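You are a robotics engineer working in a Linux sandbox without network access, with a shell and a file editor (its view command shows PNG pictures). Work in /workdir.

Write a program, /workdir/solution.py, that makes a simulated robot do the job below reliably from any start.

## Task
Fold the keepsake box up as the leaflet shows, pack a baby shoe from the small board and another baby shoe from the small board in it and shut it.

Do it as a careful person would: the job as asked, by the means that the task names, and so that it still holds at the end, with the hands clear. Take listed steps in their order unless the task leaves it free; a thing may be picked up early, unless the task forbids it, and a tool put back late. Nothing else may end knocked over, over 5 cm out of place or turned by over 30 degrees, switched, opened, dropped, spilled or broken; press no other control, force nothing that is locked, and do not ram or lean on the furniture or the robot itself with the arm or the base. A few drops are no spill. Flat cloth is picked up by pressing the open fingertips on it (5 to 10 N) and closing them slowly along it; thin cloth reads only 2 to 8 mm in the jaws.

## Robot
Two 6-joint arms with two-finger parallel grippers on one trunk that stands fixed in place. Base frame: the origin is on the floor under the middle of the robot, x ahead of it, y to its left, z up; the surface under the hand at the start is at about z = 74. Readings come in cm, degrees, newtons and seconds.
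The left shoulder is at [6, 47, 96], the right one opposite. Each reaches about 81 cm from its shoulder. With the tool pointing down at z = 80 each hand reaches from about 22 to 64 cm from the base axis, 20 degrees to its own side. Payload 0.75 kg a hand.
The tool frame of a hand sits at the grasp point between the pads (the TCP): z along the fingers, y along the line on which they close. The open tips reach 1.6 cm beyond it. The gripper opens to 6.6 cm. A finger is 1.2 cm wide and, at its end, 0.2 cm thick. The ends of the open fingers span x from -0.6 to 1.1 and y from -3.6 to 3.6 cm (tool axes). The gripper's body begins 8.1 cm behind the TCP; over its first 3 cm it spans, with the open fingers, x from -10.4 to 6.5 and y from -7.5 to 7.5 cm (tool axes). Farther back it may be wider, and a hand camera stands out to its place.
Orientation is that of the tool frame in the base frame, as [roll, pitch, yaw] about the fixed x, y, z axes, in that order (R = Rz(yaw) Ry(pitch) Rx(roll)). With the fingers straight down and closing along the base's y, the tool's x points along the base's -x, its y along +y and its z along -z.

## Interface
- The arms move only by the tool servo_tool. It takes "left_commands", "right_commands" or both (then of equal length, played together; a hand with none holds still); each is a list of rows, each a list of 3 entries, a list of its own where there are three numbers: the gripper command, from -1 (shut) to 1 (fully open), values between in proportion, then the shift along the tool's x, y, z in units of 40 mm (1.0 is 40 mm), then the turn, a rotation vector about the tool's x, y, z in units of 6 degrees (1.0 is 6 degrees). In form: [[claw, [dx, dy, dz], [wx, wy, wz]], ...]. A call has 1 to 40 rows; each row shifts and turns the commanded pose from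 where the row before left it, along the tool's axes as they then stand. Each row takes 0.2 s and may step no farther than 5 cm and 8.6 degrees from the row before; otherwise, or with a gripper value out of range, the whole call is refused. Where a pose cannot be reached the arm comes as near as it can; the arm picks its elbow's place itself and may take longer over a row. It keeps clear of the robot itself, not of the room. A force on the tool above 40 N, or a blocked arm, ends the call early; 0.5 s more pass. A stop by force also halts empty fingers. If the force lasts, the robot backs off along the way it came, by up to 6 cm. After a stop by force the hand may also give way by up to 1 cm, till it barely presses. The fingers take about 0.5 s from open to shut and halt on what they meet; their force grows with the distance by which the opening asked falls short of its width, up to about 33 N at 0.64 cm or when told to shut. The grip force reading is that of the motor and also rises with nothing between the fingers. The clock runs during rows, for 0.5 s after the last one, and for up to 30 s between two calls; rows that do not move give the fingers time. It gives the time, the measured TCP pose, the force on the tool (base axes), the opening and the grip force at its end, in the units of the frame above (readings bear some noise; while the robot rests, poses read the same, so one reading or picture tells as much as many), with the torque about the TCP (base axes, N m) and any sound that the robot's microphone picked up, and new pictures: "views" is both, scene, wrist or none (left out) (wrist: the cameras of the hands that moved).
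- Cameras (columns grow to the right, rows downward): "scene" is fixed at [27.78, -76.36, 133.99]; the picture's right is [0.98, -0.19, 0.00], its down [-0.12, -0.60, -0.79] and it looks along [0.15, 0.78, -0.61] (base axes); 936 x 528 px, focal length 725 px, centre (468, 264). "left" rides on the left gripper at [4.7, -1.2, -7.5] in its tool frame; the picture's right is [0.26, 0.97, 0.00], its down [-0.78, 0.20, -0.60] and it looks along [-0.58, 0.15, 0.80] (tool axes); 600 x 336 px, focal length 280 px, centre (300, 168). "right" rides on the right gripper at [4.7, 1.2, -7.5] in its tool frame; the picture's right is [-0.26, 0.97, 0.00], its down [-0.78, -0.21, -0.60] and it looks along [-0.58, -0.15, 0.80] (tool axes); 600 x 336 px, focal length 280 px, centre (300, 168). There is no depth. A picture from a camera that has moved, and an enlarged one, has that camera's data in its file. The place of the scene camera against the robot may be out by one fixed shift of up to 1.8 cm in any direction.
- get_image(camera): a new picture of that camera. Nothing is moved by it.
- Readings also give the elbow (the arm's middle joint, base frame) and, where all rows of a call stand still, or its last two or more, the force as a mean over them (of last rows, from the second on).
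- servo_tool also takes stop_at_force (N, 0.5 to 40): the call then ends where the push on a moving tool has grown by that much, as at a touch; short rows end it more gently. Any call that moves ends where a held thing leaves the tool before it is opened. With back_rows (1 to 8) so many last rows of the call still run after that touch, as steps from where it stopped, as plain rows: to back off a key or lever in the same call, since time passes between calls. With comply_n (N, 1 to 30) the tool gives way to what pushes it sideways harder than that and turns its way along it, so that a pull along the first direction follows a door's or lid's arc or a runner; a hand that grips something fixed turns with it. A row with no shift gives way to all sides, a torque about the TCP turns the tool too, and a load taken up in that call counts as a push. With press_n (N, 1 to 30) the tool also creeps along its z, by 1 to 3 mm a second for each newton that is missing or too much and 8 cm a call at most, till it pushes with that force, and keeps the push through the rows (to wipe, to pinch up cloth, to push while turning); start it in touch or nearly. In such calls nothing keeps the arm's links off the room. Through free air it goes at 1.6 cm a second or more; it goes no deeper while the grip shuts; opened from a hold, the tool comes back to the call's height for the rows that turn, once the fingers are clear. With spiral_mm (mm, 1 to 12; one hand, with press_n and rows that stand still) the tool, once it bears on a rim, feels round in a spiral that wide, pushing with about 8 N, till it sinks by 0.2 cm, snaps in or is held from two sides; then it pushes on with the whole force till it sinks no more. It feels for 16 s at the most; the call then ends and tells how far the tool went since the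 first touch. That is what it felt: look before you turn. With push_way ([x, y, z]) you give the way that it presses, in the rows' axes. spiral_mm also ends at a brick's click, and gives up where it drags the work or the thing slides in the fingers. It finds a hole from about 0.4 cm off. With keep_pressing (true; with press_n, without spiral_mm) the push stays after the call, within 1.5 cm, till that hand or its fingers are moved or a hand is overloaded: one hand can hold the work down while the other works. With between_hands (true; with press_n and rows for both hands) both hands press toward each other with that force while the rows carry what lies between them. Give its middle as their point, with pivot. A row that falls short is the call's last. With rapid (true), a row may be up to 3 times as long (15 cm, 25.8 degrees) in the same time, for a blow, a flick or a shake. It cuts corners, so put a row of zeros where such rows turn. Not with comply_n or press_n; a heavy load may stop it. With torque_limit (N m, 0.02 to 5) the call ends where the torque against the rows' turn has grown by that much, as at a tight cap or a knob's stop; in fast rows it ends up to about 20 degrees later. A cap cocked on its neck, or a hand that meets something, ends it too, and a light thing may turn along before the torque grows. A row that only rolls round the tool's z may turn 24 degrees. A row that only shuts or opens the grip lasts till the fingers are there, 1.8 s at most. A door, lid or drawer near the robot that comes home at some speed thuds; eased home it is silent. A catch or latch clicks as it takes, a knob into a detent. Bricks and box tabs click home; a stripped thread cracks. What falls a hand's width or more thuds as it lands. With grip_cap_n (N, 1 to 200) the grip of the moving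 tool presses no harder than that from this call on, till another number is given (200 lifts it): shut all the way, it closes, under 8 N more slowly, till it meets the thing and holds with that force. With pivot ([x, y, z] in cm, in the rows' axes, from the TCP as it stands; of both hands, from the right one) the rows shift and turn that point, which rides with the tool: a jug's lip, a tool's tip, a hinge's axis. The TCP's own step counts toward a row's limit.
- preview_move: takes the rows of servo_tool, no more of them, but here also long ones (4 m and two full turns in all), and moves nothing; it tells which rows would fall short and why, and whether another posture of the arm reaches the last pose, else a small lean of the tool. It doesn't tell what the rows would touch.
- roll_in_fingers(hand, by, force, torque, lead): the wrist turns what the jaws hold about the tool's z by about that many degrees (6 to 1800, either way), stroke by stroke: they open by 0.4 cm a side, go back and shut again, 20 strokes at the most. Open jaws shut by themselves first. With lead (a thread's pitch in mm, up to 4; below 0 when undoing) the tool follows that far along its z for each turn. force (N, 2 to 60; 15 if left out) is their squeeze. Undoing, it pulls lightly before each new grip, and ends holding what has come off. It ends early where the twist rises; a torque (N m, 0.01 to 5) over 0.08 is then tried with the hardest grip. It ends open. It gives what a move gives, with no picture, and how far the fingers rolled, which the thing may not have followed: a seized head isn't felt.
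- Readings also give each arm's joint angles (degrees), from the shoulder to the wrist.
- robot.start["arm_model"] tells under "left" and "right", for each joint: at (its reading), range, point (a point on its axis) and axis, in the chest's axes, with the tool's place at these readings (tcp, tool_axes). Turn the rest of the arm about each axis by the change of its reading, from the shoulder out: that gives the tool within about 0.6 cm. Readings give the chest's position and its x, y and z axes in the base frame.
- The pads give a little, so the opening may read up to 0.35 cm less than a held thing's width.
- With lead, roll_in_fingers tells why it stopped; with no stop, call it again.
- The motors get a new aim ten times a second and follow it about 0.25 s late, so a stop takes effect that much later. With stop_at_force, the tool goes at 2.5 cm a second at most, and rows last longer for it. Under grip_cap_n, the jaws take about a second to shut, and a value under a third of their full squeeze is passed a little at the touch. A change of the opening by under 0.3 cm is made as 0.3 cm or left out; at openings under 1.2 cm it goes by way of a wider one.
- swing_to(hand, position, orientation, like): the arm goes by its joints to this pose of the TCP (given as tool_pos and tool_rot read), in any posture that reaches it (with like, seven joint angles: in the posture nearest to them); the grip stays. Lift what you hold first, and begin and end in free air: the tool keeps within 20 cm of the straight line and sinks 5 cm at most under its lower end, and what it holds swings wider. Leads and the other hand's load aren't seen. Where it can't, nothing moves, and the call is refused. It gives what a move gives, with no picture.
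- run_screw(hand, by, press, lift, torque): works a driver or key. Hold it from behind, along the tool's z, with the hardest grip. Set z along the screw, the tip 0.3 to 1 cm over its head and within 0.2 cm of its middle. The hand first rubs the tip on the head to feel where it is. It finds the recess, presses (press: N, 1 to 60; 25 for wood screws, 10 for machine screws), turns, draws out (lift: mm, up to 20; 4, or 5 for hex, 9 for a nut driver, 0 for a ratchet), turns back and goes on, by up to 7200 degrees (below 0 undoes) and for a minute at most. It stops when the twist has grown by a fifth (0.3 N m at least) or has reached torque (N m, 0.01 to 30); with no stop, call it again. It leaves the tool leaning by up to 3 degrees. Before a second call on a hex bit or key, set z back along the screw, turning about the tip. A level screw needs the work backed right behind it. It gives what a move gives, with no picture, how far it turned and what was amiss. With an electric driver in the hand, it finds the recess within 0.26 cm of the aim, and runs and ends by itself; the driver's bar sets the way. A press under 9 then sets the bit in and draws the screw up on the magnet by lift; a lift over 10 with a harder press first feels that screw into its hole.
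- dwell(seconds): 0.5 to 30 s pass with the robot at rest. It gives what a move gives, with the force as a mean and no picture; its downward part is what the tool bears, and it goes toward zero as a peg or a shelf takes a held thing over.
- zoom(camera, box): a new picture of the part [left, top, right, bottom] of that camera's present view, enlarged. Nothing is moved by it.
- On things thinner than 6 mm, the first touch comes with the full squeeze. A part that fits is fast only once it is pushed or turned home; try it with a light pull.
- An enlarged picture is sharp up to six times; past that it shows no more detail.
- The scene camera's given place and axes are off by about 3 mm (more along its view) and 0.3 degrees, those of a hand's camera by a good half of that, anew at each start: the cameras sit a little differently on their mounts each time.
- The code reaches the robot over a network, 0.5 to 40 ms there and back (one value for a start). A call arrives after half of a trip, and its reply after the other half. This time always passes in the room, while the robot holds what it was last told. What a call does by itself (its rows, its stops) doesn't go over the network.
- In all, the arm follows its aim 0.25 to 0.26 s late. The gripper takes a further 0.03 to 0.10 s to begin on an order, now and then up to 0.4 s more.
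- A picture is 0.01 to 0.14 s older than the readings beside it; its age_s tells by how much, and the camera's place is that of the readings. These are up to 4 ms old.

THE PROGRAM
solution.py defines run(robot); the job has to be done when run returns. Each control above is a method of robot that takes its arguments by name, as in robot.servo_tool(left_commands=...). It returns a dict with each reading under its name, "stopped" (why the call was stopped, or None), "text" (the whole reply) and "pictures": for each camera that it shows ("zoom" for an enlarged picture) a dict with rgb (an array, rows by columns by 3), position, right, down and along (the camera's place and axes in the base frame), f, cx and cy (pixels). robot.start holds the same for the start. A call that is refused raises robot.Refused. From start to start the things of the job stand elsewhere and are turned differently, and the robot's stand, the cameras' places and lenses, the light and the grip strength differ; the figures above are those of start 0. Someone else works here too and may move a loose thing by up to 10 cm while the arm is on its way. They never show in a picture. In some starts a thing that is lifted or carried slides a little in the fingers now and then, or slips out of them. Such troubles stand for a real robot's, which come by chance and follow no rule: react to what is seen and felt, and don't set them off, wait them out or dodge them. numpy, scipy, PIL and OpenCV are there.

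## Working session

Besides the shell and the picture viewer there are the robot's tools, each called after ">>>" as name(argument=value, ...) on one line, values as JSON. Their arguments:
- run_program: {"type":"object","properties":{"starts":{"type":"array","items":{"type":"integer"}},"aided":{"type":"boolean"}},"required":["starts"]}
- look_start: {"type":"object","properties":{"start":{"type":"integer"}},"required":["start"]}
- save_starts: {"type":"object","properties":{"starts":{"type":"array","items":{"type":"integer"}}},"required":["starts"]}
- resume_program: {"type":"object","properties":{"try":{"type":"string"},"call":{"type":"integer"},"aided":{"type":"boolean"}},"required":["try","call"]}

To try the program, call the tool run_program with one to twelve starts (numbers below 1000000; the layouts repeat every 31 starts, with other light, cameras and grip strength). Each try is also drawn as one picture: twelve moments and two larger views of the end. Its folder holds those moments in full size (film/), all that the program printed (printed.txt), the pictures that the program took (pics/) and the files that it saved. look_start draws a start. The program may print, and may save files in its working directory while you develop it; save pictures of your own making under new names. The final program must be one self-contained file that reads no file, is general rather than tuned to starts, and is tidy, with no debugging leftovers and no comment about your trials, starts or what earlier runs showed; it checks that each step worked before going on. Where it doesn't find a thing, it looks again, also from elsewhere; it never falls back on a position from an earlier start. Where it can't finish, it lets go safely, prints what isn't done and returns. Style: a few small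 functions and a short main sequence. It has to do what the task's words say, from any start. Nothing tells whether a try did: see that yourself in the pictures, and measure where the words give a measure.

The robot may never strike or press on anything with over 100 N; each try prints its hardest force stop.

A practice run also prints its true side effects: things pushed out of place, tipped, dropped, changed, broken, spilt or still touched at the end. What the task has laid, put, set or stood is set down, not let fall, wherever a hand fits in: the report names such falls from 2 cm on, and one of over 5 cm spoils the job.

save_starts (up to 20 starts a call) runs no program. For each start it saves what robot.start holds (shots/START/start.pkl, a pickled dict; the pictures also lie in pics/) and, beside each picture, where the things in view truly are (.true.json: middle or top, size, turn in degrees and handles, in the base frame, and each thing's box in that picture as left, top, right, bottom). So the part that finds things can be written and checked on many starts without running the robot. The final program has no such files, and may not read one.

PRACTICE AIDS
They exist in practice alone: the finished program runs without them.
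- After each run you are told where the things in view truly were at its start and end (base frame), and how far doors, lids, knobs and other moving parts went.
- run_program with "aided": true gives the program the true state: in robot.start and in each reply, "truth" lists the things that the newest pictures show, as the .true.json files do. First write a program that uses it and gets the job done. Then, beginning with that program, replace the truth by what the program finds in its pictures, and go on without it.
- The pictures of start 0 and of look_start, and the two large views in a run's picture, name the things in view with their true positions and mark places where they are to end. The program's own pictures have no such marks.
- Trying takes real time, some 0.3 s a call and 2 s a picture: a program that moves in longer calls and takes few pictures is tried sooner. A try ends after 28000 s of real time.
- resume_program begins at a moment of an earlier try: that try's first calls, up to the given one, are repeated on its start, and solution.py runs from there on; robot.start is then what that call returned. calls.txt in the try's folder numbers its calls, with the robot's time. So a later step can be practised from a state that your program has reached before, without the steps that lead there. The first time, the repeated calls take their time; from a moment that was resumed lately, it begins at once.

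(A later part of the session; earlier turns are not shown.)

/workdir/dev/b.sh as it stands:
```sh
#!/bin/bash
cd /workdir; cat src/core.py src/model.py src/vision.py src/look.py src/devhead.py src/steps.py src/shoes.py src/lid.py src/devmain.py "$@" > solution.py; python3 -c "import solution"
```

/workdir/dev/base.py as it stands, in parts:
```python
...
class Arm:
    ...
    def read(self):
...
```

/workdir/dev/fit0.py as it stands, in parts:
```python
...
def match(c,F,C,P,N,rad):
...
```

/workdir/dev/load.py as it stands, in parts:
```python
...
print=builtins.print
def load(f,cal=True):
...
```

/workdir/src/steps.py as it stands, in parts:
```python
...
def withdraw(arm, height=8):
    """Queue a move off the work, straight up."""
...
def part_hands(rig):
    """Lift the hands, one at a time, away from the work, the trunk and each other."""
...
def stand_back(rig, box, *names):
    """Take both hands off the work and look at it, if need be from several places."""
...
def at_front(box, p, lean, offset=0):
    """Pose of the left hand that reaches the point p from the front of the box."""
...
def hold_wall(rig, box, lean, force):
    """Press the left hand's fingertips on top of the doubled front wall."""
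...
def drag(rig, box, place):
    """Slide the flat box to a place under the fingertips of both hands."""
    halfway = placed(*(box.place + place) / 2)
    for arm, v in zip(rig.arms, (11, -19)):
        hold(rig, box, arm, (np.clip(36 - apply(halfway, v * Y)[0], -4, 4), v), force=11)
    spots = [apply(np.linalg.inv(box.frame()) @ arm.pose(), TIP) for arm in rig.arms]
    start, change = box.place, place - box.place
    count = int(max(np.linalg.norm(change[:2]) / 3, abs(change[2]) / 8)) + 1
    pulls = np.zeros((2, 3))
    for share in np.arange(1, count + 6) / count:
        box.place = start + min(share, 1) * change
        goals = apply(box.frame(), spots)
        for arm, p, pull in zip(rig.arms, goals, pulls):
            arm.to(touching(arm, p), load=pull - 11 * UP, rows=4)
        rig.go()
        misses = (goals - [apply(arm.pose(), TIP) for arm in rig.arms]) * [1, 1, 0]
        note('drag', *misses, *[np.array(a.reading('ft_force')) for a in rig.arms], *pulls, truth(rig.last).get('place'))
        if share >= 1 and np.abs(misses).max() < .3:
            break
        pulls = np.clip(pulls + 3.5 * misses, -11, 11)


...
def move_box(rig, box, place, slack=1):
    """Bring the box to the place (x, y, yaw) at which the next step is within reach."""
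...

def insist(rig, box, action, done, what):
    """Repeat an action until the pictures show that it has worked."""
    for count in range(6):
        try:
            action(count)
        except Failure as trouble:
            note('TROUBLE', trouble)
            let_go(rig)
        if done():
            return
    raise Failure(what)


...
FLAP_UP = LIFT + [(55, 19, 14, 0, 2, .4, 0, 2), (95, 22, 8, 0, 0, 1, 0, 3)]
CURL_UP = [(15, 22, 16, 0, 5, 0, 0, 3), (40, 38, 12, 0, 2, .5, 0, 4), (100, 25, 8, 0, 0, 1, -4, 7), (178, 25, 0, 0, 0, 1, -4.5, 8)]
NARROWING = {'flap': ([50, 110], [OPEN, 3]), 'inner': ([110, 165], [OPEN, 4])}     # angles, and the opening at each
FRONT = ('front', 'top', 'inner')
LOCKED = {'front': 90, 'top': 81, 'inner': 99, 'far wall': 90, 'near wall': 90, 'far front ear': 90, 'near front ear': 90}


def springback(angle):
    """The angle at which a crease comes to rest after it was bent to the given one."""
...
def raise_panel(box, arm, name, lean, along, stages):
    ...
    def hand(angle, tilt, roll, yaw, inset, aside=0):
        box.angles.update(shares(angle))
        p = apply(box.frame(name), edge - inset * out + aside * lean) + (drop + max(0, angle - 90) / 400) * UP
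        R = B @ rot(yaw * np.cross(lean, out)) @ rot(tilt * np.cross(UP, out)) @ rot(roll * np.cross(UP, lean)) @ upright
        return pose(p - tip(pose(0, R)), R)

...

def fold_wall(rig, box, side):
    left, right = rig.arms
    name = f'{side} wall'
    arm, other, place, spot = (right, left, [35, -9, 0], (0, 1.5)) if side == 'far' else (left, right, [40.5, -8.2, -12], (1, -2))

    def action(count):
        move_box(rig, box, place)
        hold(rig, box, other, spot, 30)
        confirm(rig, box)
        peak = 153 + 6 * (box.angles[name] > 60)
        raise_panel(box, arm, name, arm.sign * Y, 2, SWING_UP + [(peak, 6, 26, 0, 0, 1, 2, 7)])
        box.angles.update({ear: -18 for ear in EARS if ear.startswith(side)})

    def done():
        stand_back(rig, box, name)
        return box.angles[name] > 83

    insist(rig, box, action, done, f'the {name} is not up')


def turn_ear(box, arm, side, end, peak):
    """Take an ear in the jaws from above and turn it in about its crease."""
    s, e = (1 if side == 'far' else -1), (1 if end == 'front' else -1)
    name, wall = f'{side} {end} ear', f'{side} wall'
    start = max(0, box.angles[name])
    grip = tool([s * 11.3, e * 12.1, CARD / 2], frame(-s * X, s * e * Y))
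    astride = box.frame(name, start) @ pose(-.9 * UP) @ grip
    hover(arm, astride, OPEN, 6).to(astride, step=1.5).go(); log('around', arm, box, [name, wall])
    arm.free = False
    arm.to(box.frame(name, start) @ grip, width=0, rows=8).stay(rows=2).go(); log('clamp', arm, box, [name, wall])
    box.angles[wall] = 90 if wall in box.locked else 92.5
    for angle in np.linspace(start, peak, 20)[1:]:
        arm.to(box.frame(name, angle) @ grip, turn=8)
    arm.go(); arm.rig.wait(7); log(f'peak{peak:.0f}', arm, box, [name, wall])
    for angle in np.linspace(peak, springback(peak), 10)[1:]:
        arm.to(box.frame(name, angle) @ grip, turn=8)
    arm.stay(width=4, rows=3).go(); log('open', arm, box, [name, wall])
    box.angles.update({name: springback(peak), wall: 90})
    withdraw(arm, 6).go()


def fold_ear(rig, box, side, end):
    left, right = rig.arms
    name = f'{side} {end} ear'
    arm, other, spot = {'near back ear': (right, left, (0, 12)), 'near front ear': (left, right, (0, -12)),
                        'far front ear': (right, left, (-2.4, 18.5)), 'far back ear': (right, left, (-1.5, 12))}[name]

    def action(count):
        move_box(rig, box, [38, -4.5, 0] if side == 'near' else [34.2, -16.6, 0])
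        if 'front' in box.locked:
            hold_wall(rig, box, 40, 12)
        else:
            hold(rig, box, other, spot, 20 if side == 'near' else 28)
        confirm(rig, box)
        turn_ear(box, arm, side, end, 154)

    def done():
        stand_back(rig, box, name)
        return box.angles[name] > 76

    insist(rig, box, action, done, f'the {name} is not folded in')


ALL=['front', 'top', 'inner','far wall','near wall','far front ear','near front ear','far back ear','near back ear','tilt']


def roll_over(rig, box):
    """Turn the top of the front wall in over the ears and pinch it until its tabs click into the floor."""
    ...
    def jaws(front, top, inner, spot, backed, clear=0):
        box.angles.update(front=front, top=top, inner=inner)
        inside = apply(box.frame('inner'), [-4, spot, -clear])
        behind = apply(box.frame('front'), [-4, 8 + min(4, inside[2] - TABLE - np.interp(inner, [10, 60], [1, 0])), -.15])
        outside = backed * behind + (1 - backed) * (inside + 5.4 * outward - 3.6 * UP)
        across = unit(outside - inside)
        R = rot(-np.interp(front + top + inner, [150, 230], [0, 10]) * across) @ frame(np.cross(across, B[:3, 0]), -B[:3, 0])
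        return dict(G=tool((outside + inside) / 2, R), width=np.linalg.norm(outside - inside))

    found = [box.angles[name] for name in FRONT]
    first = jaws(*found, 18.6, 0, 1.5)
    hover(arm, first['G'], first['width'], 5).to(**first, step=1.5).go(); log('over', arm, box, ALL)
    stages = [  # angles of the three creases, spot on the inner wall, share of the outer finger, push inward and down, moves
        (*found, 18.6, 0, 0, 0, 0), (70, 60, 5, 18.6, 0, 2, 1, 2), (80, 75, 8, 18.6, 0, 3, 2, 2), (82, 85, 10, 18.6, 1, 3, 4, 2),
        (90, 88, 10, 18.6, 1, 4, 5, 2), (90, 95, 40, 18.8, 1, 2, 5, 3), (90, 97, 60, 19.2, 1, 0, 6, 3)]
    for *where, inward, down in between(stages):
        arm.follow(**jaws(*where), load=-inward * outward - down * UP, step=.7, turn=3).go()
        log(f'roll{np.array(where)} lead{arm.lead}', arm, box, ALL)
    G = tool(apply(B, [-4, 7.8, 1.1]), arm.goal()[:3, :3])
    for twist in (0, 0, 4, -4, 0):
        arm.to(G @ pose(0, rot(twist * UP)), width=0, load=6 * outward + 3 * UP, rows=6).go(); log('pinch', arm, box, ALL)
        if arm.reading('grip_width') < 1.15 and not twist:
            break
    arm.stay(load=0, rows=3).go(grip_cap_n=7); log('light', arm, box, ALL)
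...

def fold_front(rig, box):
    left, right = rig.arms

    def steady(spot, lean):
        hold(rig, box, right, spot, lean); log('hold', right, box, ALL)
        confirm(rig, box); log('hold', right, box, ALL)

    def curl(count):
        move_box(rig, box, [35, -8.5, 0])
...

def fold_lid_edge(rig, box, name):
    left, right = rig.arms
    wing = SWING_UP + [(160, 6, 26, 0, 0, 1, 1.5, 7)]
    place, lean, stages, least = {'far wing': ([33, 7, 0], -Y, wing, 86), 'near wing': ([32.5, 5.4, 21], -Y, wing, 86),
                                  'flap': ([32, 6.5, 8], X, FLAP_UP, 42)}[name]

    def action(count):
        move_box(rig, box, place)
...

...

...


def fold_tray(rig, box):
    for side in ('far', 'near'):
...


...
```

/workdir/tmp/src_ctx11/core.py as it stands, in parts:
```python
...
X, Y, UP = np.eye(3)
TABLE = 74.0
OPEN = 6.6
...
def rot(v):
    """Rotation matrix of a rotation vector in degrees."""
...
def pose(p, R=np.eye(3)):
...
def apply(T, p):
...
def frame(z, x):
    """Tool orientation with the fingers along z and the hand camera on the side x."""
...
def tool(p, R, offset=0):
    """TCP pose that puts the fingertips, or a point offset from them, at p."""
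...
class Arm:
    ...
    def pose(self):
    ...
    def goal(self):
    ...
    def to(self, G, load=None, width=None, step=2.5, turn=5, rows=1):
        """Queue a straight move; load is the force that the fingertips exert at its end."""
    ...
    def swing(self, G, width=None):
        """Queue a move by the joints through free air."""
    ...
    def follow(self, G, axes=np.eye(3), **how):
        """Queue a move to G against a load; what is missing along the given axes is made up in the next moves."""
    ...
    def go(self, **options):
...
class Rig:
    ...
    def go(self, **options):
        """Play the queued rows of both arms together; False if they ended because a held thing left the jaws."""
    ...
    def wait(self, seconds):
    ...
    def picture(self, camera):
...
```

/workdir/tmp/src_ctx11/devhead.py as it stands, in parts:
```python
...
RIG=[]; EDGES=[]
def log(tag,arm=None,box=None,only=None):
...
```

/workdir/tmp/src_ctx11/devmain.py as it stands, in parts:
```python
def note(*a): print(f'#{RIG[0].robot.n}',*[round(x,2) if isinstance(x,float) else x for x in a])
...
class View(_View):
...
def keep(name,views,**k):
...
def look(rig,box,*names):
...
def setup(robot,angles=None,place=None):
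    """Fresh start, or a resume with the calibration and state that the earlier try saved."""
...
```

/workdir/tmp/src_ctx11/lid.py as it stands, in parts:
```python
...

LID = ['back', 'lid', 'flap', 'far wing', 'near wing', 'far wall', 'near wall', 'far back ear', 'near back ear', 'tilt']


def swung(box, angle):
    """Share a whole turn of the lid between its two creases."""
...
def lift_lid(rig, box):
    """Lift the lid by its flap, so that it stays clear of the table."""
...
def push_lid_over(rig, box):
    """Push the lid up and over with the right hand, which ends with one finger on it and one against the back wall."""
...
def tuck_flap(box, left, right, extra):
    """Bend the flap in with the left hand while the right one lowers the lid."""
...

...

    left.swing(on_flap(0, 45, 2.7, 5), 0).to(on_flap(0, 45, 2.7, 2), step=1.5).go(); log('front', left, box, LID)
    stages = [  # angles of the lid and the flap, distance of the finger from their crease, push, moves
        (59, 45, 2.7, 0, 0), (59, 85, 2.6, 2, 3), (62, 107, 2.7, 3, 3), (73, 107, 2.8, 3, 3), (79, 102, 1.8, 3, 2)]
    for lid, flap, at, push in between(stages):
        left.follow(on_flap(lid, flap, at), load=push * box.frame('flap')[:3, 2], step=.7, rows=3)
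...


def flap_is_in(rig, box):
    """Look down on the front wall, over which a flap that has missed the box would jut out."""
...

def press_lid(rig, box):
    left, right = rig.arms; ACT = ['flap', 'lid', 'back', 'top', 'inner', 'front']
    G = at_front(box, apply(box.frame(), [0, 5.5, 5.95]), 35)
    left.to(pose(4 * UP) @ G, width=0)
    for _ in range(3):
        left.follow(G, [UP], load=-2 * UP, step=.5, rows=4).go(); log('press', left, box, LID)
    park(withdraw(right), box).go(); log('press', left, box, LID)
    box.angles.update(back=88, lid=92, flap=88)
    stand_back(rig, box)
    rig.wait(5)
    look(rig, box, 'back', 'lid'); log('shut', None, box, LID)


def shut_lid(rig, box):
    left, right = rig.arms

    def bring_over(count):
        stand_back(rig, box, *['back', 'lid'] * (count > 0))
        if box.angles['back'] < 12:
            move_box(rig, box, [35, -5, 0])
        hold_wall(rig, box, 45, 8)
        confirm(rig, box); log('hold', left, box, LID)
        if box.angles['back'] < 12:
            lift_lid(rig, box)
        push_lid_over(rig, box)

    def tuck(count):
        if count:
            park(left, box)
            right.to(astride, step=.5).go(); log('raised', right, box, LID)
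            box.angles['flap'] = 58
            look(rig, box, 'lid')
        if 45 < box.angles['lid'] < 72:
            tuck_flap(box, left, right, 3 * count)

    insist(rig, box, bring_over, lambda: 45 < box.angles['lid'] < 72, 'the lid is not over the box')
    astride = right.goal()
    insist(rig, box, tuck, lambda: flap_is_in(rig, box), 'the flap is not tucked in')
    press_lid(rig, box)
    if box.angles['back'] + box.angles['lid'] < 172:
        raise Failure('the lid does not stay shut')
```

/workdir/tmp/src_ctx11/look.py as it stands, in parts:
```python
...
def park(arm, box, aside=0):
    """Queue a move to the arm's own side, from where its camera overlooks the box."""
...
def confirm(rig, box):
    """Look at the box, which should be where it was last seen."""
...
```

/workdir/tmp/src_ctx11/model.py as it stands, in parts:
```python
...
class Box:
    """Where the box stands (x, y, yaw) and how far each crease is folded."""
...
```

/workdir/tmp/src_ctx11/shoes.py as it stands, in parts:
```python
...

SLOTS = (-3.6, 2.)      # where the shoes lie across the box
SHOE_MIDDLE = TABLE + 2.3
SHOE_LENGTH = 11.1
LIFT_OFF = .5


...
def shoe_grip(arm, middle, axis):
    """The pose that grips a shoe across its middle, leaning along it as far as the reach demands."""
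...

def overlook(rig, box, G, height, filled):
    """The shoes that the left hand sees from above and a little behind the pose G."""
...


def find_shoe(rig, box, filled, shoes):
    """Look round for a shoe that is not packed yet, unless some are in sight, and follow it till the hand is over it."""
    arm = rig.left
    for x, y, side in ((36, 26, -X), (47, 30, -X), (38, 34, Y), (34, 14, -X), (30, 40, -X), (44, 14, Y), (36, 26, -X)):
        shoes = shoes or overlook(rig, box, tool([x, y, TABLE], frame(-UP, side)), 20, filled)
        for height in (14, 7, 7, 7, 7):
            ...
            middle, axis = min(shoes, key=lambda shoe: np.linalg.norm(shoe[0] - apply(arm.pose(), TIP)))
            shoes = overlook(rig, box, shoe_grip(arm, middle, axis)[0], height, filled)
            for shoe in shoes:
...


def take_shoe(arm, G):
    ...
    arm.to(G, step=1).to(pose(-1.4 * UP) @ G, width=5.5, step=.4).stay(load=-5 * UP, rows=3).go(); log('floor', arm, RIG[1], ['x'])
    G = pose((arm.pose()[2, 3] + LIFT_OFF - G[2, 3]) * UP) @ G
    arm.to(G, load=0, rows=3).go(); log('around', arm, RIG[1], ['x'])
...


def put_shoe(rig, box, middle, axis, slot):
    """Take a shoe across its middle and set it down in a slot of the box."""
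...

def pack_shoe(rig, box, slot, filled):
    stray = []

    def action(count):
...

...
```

```bash
cd /workdir; python3 - <<'E'
def sub(f,a,b,n=1):
    s=open(f).read(); assert s.count(a)==n,(f,a,s.count(a)); open(f,'w').write(s.replace(a,b))
f='src/steps.py'
sub(f,"v), force=11)","v), force=15)")
sub(f,"load=pull - 11 * UP","load=pull - 15 * UP")
sub(f,"pulls + 3.5 * misses, -11, 11)","pulls + 3.5 * misses, -12, 12)")
sub(f,"""CURL_UP = [(15, 22, 16, 0, 5, 0, 0, 3), (40, 38, 12, 0, 2, .5, 0, 4), (100, 25, 8, 0, 0, 1, -4, 7), (178, 25, 0, 0, 0, 1, -4.5, 8)]
NARROWING = {'flap': ([50, 110], [OPEN, 3]), 'inner': ([110, 165], [OPEN, 4])}     # angles, and the opening at each
FRONT = ('front', 'top', 'inner')
LOCKED = {'front': 90, 'top': 81, 'inner': 99, 'far wall': 90, 'near wall': 90, 'far front ear': 90, 'near front ear': 90}
""","""CURL_UP = [(15, 22, 16, 0, 5, 0, 0, 3), (40, 38, 12, 0, 2, .5, 0, 4),
           (100, 25, 8, 0, 0, 1, -4, 7), (178, 25, 0, 0, 0, 1, -4.5, 8)]
NARROWING = {'flap': ([50, 110], [OPEN, 3]), 'inner': ([110, 165], [OPEN, 4])}     # angles, and the opening at each
FRONT = ('front', 'top', 'inner')
LOCKED = {'front': 90, 'top': 81, 'inner': 99, 'far wall': 90, 'near wall': 90,
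          'far front ear': 90, 'near front ear': 90}
""")
sub(f,"""        R = B @ rot(yaw * np.cross(lean, out)) @ rot(tilt * np.cross(UP, out)) @ rot(roll * np.cross(UP, lean)) @ upright
""","""        R = rot(yaw * np.cross(lean, out)) @ rot(tilt * np.cross(UP, out)) @ rot(roll * np.cross(UP, lean))
        R = B @ R @ upright
""")
sub(f,"""    arm, other, place, spot = (right, left, [35, -9, 0], (0, 1.5)) if side == 'far' else (left, right, [40.5, -8.2, -12], (1, -2))
""","""    arm, other, place, spot = {'far': (right, left, [35, -9, 0], (0, 1.5)),
                               'near': (left, right, [40.5, -8.2, -12], (1, -2))}[side]
""")
sub(f,"""    arm.go(); arm.rig.wait(7); log(f'peak{peak:.0f}', arm, box, [name, wall])
""","""    arm.go()
    arm.rig.wait(7); log(f'peak{peak:.0f}', arm, box, [name, wall])
""")
sub(f,"""    arm, other, spot = {'near back ear': (right, left, (0, 12)), 'near front ear': (left, right, (0, -12)),
                        'far front ear': (right, left, (-2.4, 18.5)), 'far back ear': (right, left, (-1.5, 12))}[name]
""","""    arm, other, spot = {'near back ear': (right, left, (0, 12)), 'near front ear': (left, right, (0, -12)),
                        'far front ear': (right, left, (-2.4, 18.5)), 'far back ear': (right, left, (-1.5, 12))}[name]
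""")
sub(f,"""        behind = apply(box.frame('front'), [-4, 8 + min(4, inside[2] - TABLE - np.interp(inner, [10, 60], [1, 0])), -.15])
""","""        height = min(4, inside[2] - TABLE - np.interp(inner, [10, 60], [1, 0]))
        behind = apply(box.frame('front'), [-4, 8 + height, -.15])
""")
sub(f,"""        R = rot(-np.interp(front + top + inner, [150, 230], [0, 10]) * across) @ frame(np.cross(across, B[:3, 0]), -B[:3, 0])
""","""        roll = np.interp(front + top + inner, [150, 230], [0, 10])
        R = rot(-roll * across) @ frame(np.cross(across, B[:3, 0]), -B[:3, 0])
""")
sub(f,"""    stages = [  # angles of the three creases, spot on the inner wall, share of the outer finger, push inward and down, moves
        (*found, 18.6, 0, 0, 0, 0), (70, 60, 5, 18.6, 0, 2, 1, 2), (80, 75, 8, 18.6, 0, 3, 2, 2), (82, 85, 10, 18.6, 1, 3, 4, 2),
        (90, 88, 10, 18.6, 1, 4, 5, 2), (90, 95, 40, 18.8, 1, 2, 5, 3), (90, 97, 60, 19.2, 1, 0, 6, 3)]
""","""    # Angles of the three creases, spot on the inner wall, share of the outer finger, push inward and down, moves.
    stages = [(*found, 18.6, 0, 0, 0, 0), (70, 60, 5, 18.6, 0, 2, 1, 2), (80, 75, 8, 18.6, 0, 3, 2, 2),
              (82, 85, 10, 18.6, 1, 3, 4, 2), (90, 88, 10, 18.6, 1, 4, 5, 2), (90, 95, 40, 18.8, 1, 2, 5, 3),
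              (90, 97, 60, 19.2, 1, 0, 6, 3)]
""")
sub(f,"""ALL=['front', 'top', 'inner','far wall','near wall','far front ear','near front ear','far back ear','near back ear','tilt']


""","")
sub(f,"""    place, lean, stages, least = {'far wing': ([33, 7, 0], -Y, wing, 86), 'near wing': ([32.5, 5.4, 21], -Y, wing, 86),
                                  'flap': ([32, 6.5, 8], X, FLAP_UP, 42)}[name]
""","""    place, lean, stages, least = {'far wing': ([33, 7, 0], -Y, wing, 86),
                                  'near wing': ([32.5, 5.4, 21], -Y, wing, 86),
                                  'flap': ([32, 6.5, 8], X, FLAP_UP, 42)}[name]
""")
sub(f,"def fold_wall(rig, box, side):\n",'def fold_wall(rig, box, side):\n    """Raise a side wall, and bend it so far over that it springs back to upright."""\n')
sub(f,"def fold_ear(rig, box, side, end):\n",'def fold_ear(rig, box, side, end):\n    """Turn an ear in while the other hand holds the box down."""\n')
sub(f,"def fold_front(rig, box):\n",'def fold_front(rig, box):\n    """Raise the front wall, roll it over the ears and lock it."""\n')
sub(f,"def fold_lid_edge(rig, box, name):\n",'def fold_lid_edge(rig, box, name):\n    """Raise a wing or the flap of the lid."""\n')
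s=open(f).read(); i=s.index('def fold_tray')
s=s[:i]+'''def fold_box(rig, box):
    """Fold the sides, the ears, the front and the edges of the lid, in the leaflet's order."""
    stand_back(rig, box)
    for side in ('far', 'near'):
        fold_wall(rig, box, side)
    note('STAGE sides')
    for side, end in (('near', 'back'), ('near', 'front'), ('far', 'front'), ('far', 'back')):
        fold_ear(rig, box, side, end)
    note('STAGE ears')
    fold_front(rig, box)
    note('STAGE front')
    for name in ('far wing', 'near wing', 'flap'):
        fold_lid_edge(rig, box, name)
    note('STAGE edges')
    stand_back(rig, box, 'far back ear', 'near back ear')
    for side in ('far', 'near'):
        if box.angles[f'{side} back ear'] < 88.5:      # an ear that stands out would jam the back wall
            fold_ear(rig, box, side, 'back')
'''
open(f,'w').write(s)

f='src/lid.py'
sub(f,"""LID = ['back', 'lid', 'flap', 'far wing', 'near wing', 'far wall', 'near wall', 'far back ear', 'near back ear', 'tilt']


""","")
sub(f,"""    stages = [  # angles of the lid and the flap, distance of the finger from their crease, push, moves
        (59, 45, 2.7, 0, 0), (59, 85, 2.6, 2, 3), (62, 107, 2.7, 3, 3), (73, 107, 2.8, 3, 3), (79, 102, 1.8, 3, 2)]
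""","""    # Angles of the lid and the flap, distance of the finger from their crease, push, moves.
    stages = [(59, 45, 2.7, 0, 0), (59, 85, 2.6, 2, 3), (62, 107, 2.7, 3, 3),
              (73, 107, 2.8, 3, 3), (79, 102, 1.8, 3, 2)]
""")
s=open(f).read(); i=s.index('def press_lid')
s=s[:i]+'''def press_lid(rig, box):
    """Press the lid home with the left hand, and take the right one off it."""
    left, right = rig.arms; ACT = ['flap', 'lid', 'back', 'top', 'inner', 'front']
    G = at_front(box, apply(box.frame(), [0, 5.5, 5.95]), 35)
    left.to(pose(4 * UP) @ G, width=0)
    for _ in range(3):
        left.follow(G, [UP], load=-2 * UP, step=.5, rows=4).go(); log('press', left, box, LID)
    park(withdraw(right), box).go(); log('press', left, box, LID)
    box.angles.update(back=88, lid=92, flap=88)


def shut_lid(rig, box):
    """Bring the lid over the box, tuck its flap in and press it home."""
    left, right = rig.arms

    def bring_over(count):
        stand_back(rig, box, *['back', 'lid'] * (count > 0))
        if box.angles['back'] < 12:
            move_box(rig, box, [35, -5, 0])
        hold_wall(rig, box, 45, 8)
        confirm(rig, box); log('hold', left, box, LID)
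        if box.angles['back'] < 12:
            lift_lid(rig, box)
        push_lid_over(rig, box)

    def is_over():
        return not right.free and 45 < box.angles['lid'] < 72

    def tuck(count):
        if count:
            park(left, box)
            right.to(astride, step=.5).go(); log('raised', right, box, LID)
            box.angles['flap'] = 58
            look(rig, box, 'lid')
        if is_over():
            tuck_flap(box, left, right, 3 * count)

    def is_shut():
        stand_back(rig, box)
        rig.wait(5)
        look(rig, box, 'back', 'lid'); log('shut', None, box, LID)
        return box.angles['back'] + box.angles['lid'] > 172

    insist(rig, box, bring_over, is_over, 'the lid is not over the box')
    astride = right.goal()
    insist(rig, box, tuck, lambda: flap_is_in(rig, box), 'the flap is not tucked in')
    insist(rig, box, lambda count: press_lid(rig, box), is_shut, 'the lid does not stay shut')
'''
open(f,'w').write(s)

f='src/shoes.py'
sub(f,"def pack_shoe(rig, box, slot, filled):\n    stray = []\n",'def pack_shoe(rig, box, count):\n    """Put a shoe into the next slot of the box, and see that it lies there."""\n    slot, filled, stray = SLOTS[count], SLOTS[:count], []\n')
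sub(f,"    def action(count):\n        move_box(rig, box, [33, 5, 6], 3)","    def action(_):\n        move_box(rig, box, [33, 5, 6], 3)")
sub(f,"""    for x, y, side in ((36, 26, -X), (47, 30, -X), (38, 34, Y), (34, 14, -X), (30, 40, -X), (44, 14, Y), (36, 26, -X)):
""","""    for x, y, side in LOOKOUTS:
""")
sub(f,"LIFT_OFF = .5\n","LOOKOUTS = [(36, 26, -X), (47, 30, -X), (38, 34, Y), (34, 14, -X), (30, 40, -X), (44, 14, Y), (36, 26, -X)]\n")
sub(f,"arm.pose()[2, 3] + LIFT_OFF - G[2, 3]","arm.pose()[2, 3] + .5 - G[2, 3]")
f='src/devhead.py'
s=open(f).read()
s+='''
ALL=['front', 'top', 'inner','far wall','near wall','far front ear','near front ear','far back ear','near back ear','tilt']
LID = ['back', 'lid', 'flap', 'far wing', 'near wing', 'far wall', 'near wall', 'far back ear', 'near back ear', 'tilt']
'''
open(f,'w').write(s)
E
grep -n "is_over\|45 < box" src/lid.py; sed -n '/def push_lid_over/,/def tuck_flap/p' src/lid.py | tail -12
```

```text
122:    def is_over():
123:        return not right.free and 45 < box.angles['lid'] < 72
131:        if is_over():
140:    insist(rig, box, bring_over, is_over, 'the lid is not over the box')
        right.go(); log(f'pushing{angle:.0f} lag{gap(right.pose(), right.goal())[0]:.2f}', right, box, LID)
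        if gap(right.pose(), right.goal())[0] > 2:
            raise Failure('the back wall is jammed')
    right.stay(load=-2 * UP, rows=2).go(); log('push', right, box, LID)
    park(withdraw(left, 1.5).shift(7 * B[:3, 1] + 3 * UP), box).go(); log('left off', right, box, LID)
    p = apply(B, [0, -3.3, 8.75])
    right.to(**behind(p, 34, OPEN), step=.5).to(**behind(p, 44, 6.25), rows=4).go(); log('lowered', right, box, LID)
    box.angles['lid'] = 60
    look(rig, box, 'lid')


def tuck_flap(box, left, right, extra):
```

```bash
cd /workdir; cat > src/main.py <<'E'


# ---------------------------------------------------------------- the job

def run(robot):
    rig, box = setup(robot)
    steps = {'fold the box': fold_box, 'pack the shoes': pack_shoes, 'shut the box': shut_lid}
    try:
        for name, step in list(steps.items()):
            step(rig, box); note('STAGE', name)
            del steps[name]
    except (Failure, robot.Refused) as trouble:
        part_hands(rig)
        print(f'Not done: {", ".join(steps)} ({trouble}).')
E
python3 - <<'E'
def sub(f,a,b,n=1):
    s=open(f).read(); assert s.count(a)==n,(f,a,s.count(a)); open(f,'w').write(s.replace(a,b))
sub('src/lid.py',"    left.to(pose(4 * UP) @ G, width=0)\n","    left.swing(pose(4 * UP) @ G, 0)\n")
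f='src/shoes.py'
s=open(f).read(); i=s.index('def pack_shoe')
s=s[:i]+'''def lies_in(view, box, slot, others):
    """Whether a picture shows a shoe lying straight in a slot."""
    B = box.frame()
    return any(np.all(np.abs(apply(np.linalg.inv(B), middle)[:2] - [0, slot]) < [2, 1.4]) and abs(axis @ B[:3, 0]) > .9
               for middle, axis in shoes_in(view, box, others))


def pack_shoes(rig, box):
    """Put shoes into the free slots of the box until a picture shows one in each."""
    filled, stray = set(), []

    def action(_):
        move_box(rig, box, [33, 5, 6], 3)
        put_shoe(rig, box, *find_shoe(rig, box, filled, stray), min(SLOTS - filled))

    def done():
        stand_back(rig, box)
        B, slot = box.frame(), min(SLOTS - filled)
        view = overlook(rig, tool(apply(B, [0, slot, 2]), frame(-UP, -B[:3, 0])), 14)
        filled.add(slot)
        filled.difference_update([slot for slot in filled if not lies_in(view, box, slot, filled - {slot})])
        stray[:] = shoes_in(view, box, filled); note('filled', filled)
        return filled == SLOTS

    insist(rig, box, action, done, 'a shoe is not in the box', 12)
'''
open(f,'w').write(s)
sub(f,"SLOTS = (-3.6, 2.)      #","SLOTS = {-3.6, 2.}      #")
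s=open(f).read(); i=s.index('def overlook'); j=s.index('def find_shoe')
s=s[:i]+'''def overlook(rig, G, height):
    """What the left hand sees from above and a little behind the pose G."""
    rig.left.swing(G @ pose([3 + height / 3, 0, -height]), OPEN).go()
    rig.wait(.5)
    return View(rig.picture('left'), rig.left)


'''+s[j:]
open(f,'w').write(s)
sub(f,"shoes or overlook(rig, box, tool([x, y, TABLE], frame(-UP, side)), 20, filled)","shoes or shoes_in(overlook(rig, tool([x, y, TABLE], frame(-UP, side)), 20), box, filled)")
sub(f,"overlook(rig, box, shoe_grip(arm, middle, axis)[0], height, filled)","shoes_in(overlook(rig, shoe_grip(arm, middle, axis)[0], height), box, filled)")
f='src/steps.py'
sub(f,"def insist(rig, box, action, done, what):","def insist(rig, box, action, done, what, tries=6):")
sub(f,"    for count in range(6):\n        try:\n            action(count)","    for count in range(tries):\n        try:\n            action(count)")
E
cat src/devmain.py | wc -l; cat >> src/devmain.py <<'E'
_shoes_in=shoes_in
def shoes_in(view,box,filled):
    shoes=_shoes_in(view,box,filled)
    if RIG:
        rig=RIG[0]; keep(f'shoe{rig.robot.n:04d}', [view], got=(box.place, dict(box.angles)), truth=dict(rig.robot.known), shoes=rig.robot.shoes)
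        note('shoes', *[f"{m[:2]} {np.degrees(np.arctan(a[1] / a[0])):.0f} |" for m, a in shoes], 'true', rig.robot.shoes)
    return shoes
E
dev/b.sh src/main.py; cat dev/load.py; cat tmp/sh.py | head -30
```

```text
40
import sys,pickle,time,json,glob; sys.path.insert(0,'/workdir')
import solution as S
from solution import *
S.FAKE=1
print=builtins.print
def load(f,cal=True):
    D=pickle.load(open(f,'rb'))
    class R: start=D['start']
    rig=Rig(R); views=[]
    if cal:
        for a in rig.arms: a.offsets,a.mount=D['cal'][a.side]
    for raw,side,q in D['views']:
        p=dict(raw,rgb=cv2.imdecode(raw['rgb'],1)); arm=side and getattr(rig,side)
        if arm: arm.joints=lambda q=q: q
        v=S._View(p,arm); v.rgb=p['rgb']; views.append(v)
    return D,rig,views
def draw(v,box,edges=None,s=2):
    im=cv2.resize(v.rgb[...,::-1],None,fx=s,fy=s,interpolation=cv2.INTER_CUBIC)
    for n,F in (box.frames() if box else {}).items():
        cv2.polylines(im,[np.round(((v.pixels(apply(F,OUTLINES[n]+v.facing(F)))+.5)*s-.5)*8).astype(np.int32)],True,(0,0,255),1,16,3)
    for e in edges or []:
        for p in e[2]: cv2.circle(im,tuple(np.round((p+.5)*s-.5).astype(int)),2,(0,255,255),-1)
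    return im
sys_path=__import__('sys').path.insert(0,'/workdir/dev')
from load import *
ims=[]
for f in sys.argv[1:]:
    D,rig,views=load(f); v=views[0]; im=v.rgb[...,::-1].copy(); e=cv2.morphologyEx(v.pink.astype('u1'),cv2.MORPH_GRADIENT,np.ones((2,2),'u1'))>0; im[e]=(0,255,0); ims.append(im)
while len(ims)%3: ims.append(ims[0]*0)
cv2.imwrite('/workdir/tmp/a.png',np.vstack([np.hstack(ims[i:i+3]) for i in range(0,len(ims),3)]))
```

```bash
cd /workdir; cat > tmp/li.py <<'E'
sys_path=__import__('sys').path.insert(0,'/workdir/dev')
from load import *
import re
for d in sorted(glob.glob('/workdir/runs/07[478]*')):
    L=open(d+'/log.txt').read().split('\n'); out=[]
    for a,b in zip(L,L[1:]):
        m=re.match(r'#(\d+) shoes',b)
        if m and 'look stand_back' in a:
            D,rig,views=load(f'{d}/shoe{int(m.group(1)):04d}.pkl'); box=Box(D['got'][0]); B=box.frame()
            if np.linalg.norm(views[0].camera[:2,3]-B[:2,3])>18: continue
            T=[apply(np.linalg.inv(B),s[:3])[:2] for s in D['shoes']]; T=[t for t in T if abs(t).max()<8]
            r=[]
            for slot in ([-3.6,2.] if len(T)>1 else [-3.6]):
                oth=[s for s in(-3.6,2.) if s!=slot] if len(T)>1 else []
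                g=[apply(np.linalg.inv(B),m_)[:2]-[0,slot] for m_,ax in S._shoes_in(views[0],box,oth)]
                g=min(g,key=np.linalg.norm) if g else None
                r.append(f"{int(lies_in(views[0],box,slot,oth))}{g}")
            out.append(' '.join(r))
    print(d[-11:],' | '.join(out))
E
python3 tmp/li.py; (python3 dev/smoke.py 0 & python3 dev/fake.py 0 2>&1 | grep -E '^!!|Error|Not done' | grep -E "press_lid|is_shut|Error|Not done|drag"; wait)
```

```text
/074_start0 1[-0.  0.] | 1[0.1 0.3] 1[0.5 0.1]
074_start10 1[0.4 0. ] | 1[0.4 0.4] 1[0.5 0.2]
074_start11 
074_start12 1[ 0.6 -0.1] | 1[0.5 0.1] 1[0.2 0. ]
074_start14 1[-0.1 -0.1] | 1[0.  0.2] 1[ 0.  -0.1]
074_start15 1[-0.  0.] | 1[-0.1  0.4] 1[0.1 0. ]
074_start16 1[-0.1  0.3] | 1[-0.1  0.4] 1[-0.2  0.3]
/074_start4 0[22.9 22.5] | 0[22.5 22.6] | 0[22.7 22.6] | 0[23.2 22.8] | 0[22.9 23. ]
/074_start5 1[0.4 0.2] | 1[0.3 0.5] 1[0.3 0. ]
/074_start6 1[-0.3  0. ] | 1[-0.2  0.3] 1[-0.2  0. ]
/074_start7 1[0.3 0.3] | 1[0.3 0.4] 1[0.2 0.4]
/074_start8 0[1.7 1.7] | 1[0.1 0.2] | 1[0.  0.5] 1[-0.1  0.1]
/077_start1 0[-2.4  0.4] | 1[0.1 0.5] 1[-1.1  0.2]
077_start11 1[0.3 0.4] | 1[0.2 0.6] 1[0.5 0.4]
077_start13 1[0.3 0. ] | 1[0.2 0.2] 1[ 0.3 -0.2]
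077_start17 1[-0.   0.4] | 1[0.  0.5] 1[0.3 0.4]
077_start18 1[0.2 0.8] | 0[2.7 0.8] 1[-0.2  0.9]
077_start19 1[0.2 0.2] | 1[0.1 0.4] | 1[0.1 0.4] 1[0.2 0.1]
/077_start2 1[0.1 0.6] | 1[0.2 0.6] 1[0.6 0.6]
077_start20 1[0.7 0.2] | 1[0.4 0.6] 1[0.7 0.1]
077_start21 1[0.2 0.1] | 1[0.2 0.4] 1[0.3 0.5]
077_start23 1[0.2 0.5] | 1[0.3 0.5] 1[0.3 0.7]
/077_start3 1[0.1 0.3] | 1[0.2 0.8] | 1[-0.4  1.1] 1[-0.2  0.3]
/077_start9 
/078_start1 0[25.7 18.6] | 1[0.  0.7] | 1[0.  1.2] | 1[0.1 0.6] 1[0.1 0.6]
/078_start2 1[-0.5  0.5] | 1[-0.3  0.6] 1[0.3 1.1]
078_start22 1[0.3 0.4] | 1[0.3 0.5] 1[0.9 0.3]
078_start24 1[0.3 0.7] | 1[0.4 1.1] 1[-0.6  0.4]
078_start25 1[-0.1  0.4] | 1[-0.   0.6] 1[0.3 0.2]
078_start26 1[0.1 0.2] | 1[0.2 0.5] 1[0.3 0.1]
078_start27 1[-0.2  0.4] | 1[-0.2  0.5] 1[-0.1  0.6]
078_start28 1[0.4 0.7] | 1[0.5 0.7] 1[0.6 0.7]
078_start29 1[0.2 0.4] | 1[0.3 0.5] 1[0.6 0.5]
078_start30 1[0.1 0.6] | 1[0.  0.6] 1[0.6 0.4]
/078_start4 1[0.  0.4] | 1[0.  0.4] 1[-0.1  0.5]
/078_start9 1[0.5 0.2] | 1[0.4 0.5] 1[0.5 0.4]
AttributeError: 'Fake' object has no attribute 'get_image'
calls 486 time 1152.5999999999963
#143 STAGE sides
#237 STAGE ears
#350 STAGE front
#559 STAGE edges
#563 STAGE fold the box
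#618 STAGE pack the shoes
#701 STAGE shut the box
```

```bash
cd /workdir; grep -hE '^!!' tmp/smoke/out.txt tmp/smoke/warn.txt | grep -E "press_lid|is_shut|drag|shoe" | cut -c1-160; grep -E "^#[0-9]+ shoes" runs/077_start18/log.txt | tail -6 | cut -c1-200; f=$(ls runs/077_start18/shoe*.pkl | tail -1); python3 tmp/sh.py $f $(ls runs/078_start24/shoe*.pkl | tail -1) $(ls runs/078_start2/shoe*.pkl | tail -1)
```

```text
!! 142 hold:770<fold_ear:1016<fold_box:1132 left mount in shoe zone y=17.1 z=79.0
!! 148 stand_back:742<fold_ear:1016<fold_box:1132 left mount in shoe zone y=17.4 z=78.9
!! 410 take_shoe:1217<put_shoe:1228<pack_shoes:1284 left finger1 in shoe zone y=28.8 z=74.3
!! 411 take_shoe:1219<put_shoe:1228<pack_shoes:1284 left finger1 in shoe zone y=28.8 z=74.8
!! 412 take_shoe:1220<put_shoe:1228<pack_shoes:1284 left finger1 in shoe zone y=27.7 z=75.4
!! 413 carried:1235<put_shoe:1243<pack_shoes:1284 left finger1 in shoe zone y=24.6 z=76.7
!! 418 put_shoe:1256<pack_shoes:1284 left finger-1 0.4 from far back ear; left finger-1 0.1 from near back ear
!! 419 put_shoe:1257<pack_shoes:1284 left finger-1 0.4 from far back ear; left finger-1 0.1 from near back ear
!! 424 take_shoe:1215<put_shoe:1228<pack_shoes:1284 left finger1 in shoe zone y=31.5 z=78.9
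!! 425 take_shoe:1217<put_shoe:1228<pack_shoes:1284 left finger1 in shoe zone y=33.3 z=74.2
!! 426 take_shoe:1219<put_shoe:1228<pack_shoes:1284 left finger1 in shoe zone y=33.3 z=74.9
!! 427 take_shoe:1220<put_shoe:1228<pack_shoes:1284 left finger1 in shoe zone y=32.3 z=75.6
!! 428 carried:1235<put_shoe:1243<pack_shoes:1284 left finger1 in shoe zone y=29.2 z=76.9
!! 433 put_shoe:1256<pack_shoes:1284 left finger1 0.3 from front; left finger1 0.0 from top; left finger1 0.0 from inner; left finger1 0.4 from near front ear
!! 434 put_shoe:1257<pack_shoes:1284 left finger1 0.3 from front; left finger1 0.0 from top; left finger1 0.0 from inner; left finger1 0.4 from near front ear
#653 shoes [39.7 29.6] -16 | true [(38.7, 29.8, 76.2, -16.0, 0), (52.0, 25.2, 76.2, -21.0, 0)]
#673 shoes [52.2 24.8] -8 | [32.8  3.6] 8 | true [(31.7, 4.0, 76.1, 7.0, 0), (51.9, 25.3, 76.2, -21.0, 0)]
#676 shoes [50.  26.3] 18 | true [(31.7, 4.0, 76.1, 7.0, 0), (51.9, 25.3, 76.2, -21.0, 0)]
#679 shoes [52.9 25.1] -17 | true [(31.7, 4.0, 76.1, 7.0, 0), (51.9, 25.3, 76.2, -21.0, 0)]
#682 shoes [52.9 25.2] -20 | true [(31.7, 4.0, 76.1, 7.0, 0), (51.9, 25.3, 76.2, -21.0, 0)]
#702 shoes [32.4  9.2] 8 | true [(31.8, 4.0, 76.1, 7.0, 0), (31.3, 9.6, 76.1, 7.0, 0)]
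```

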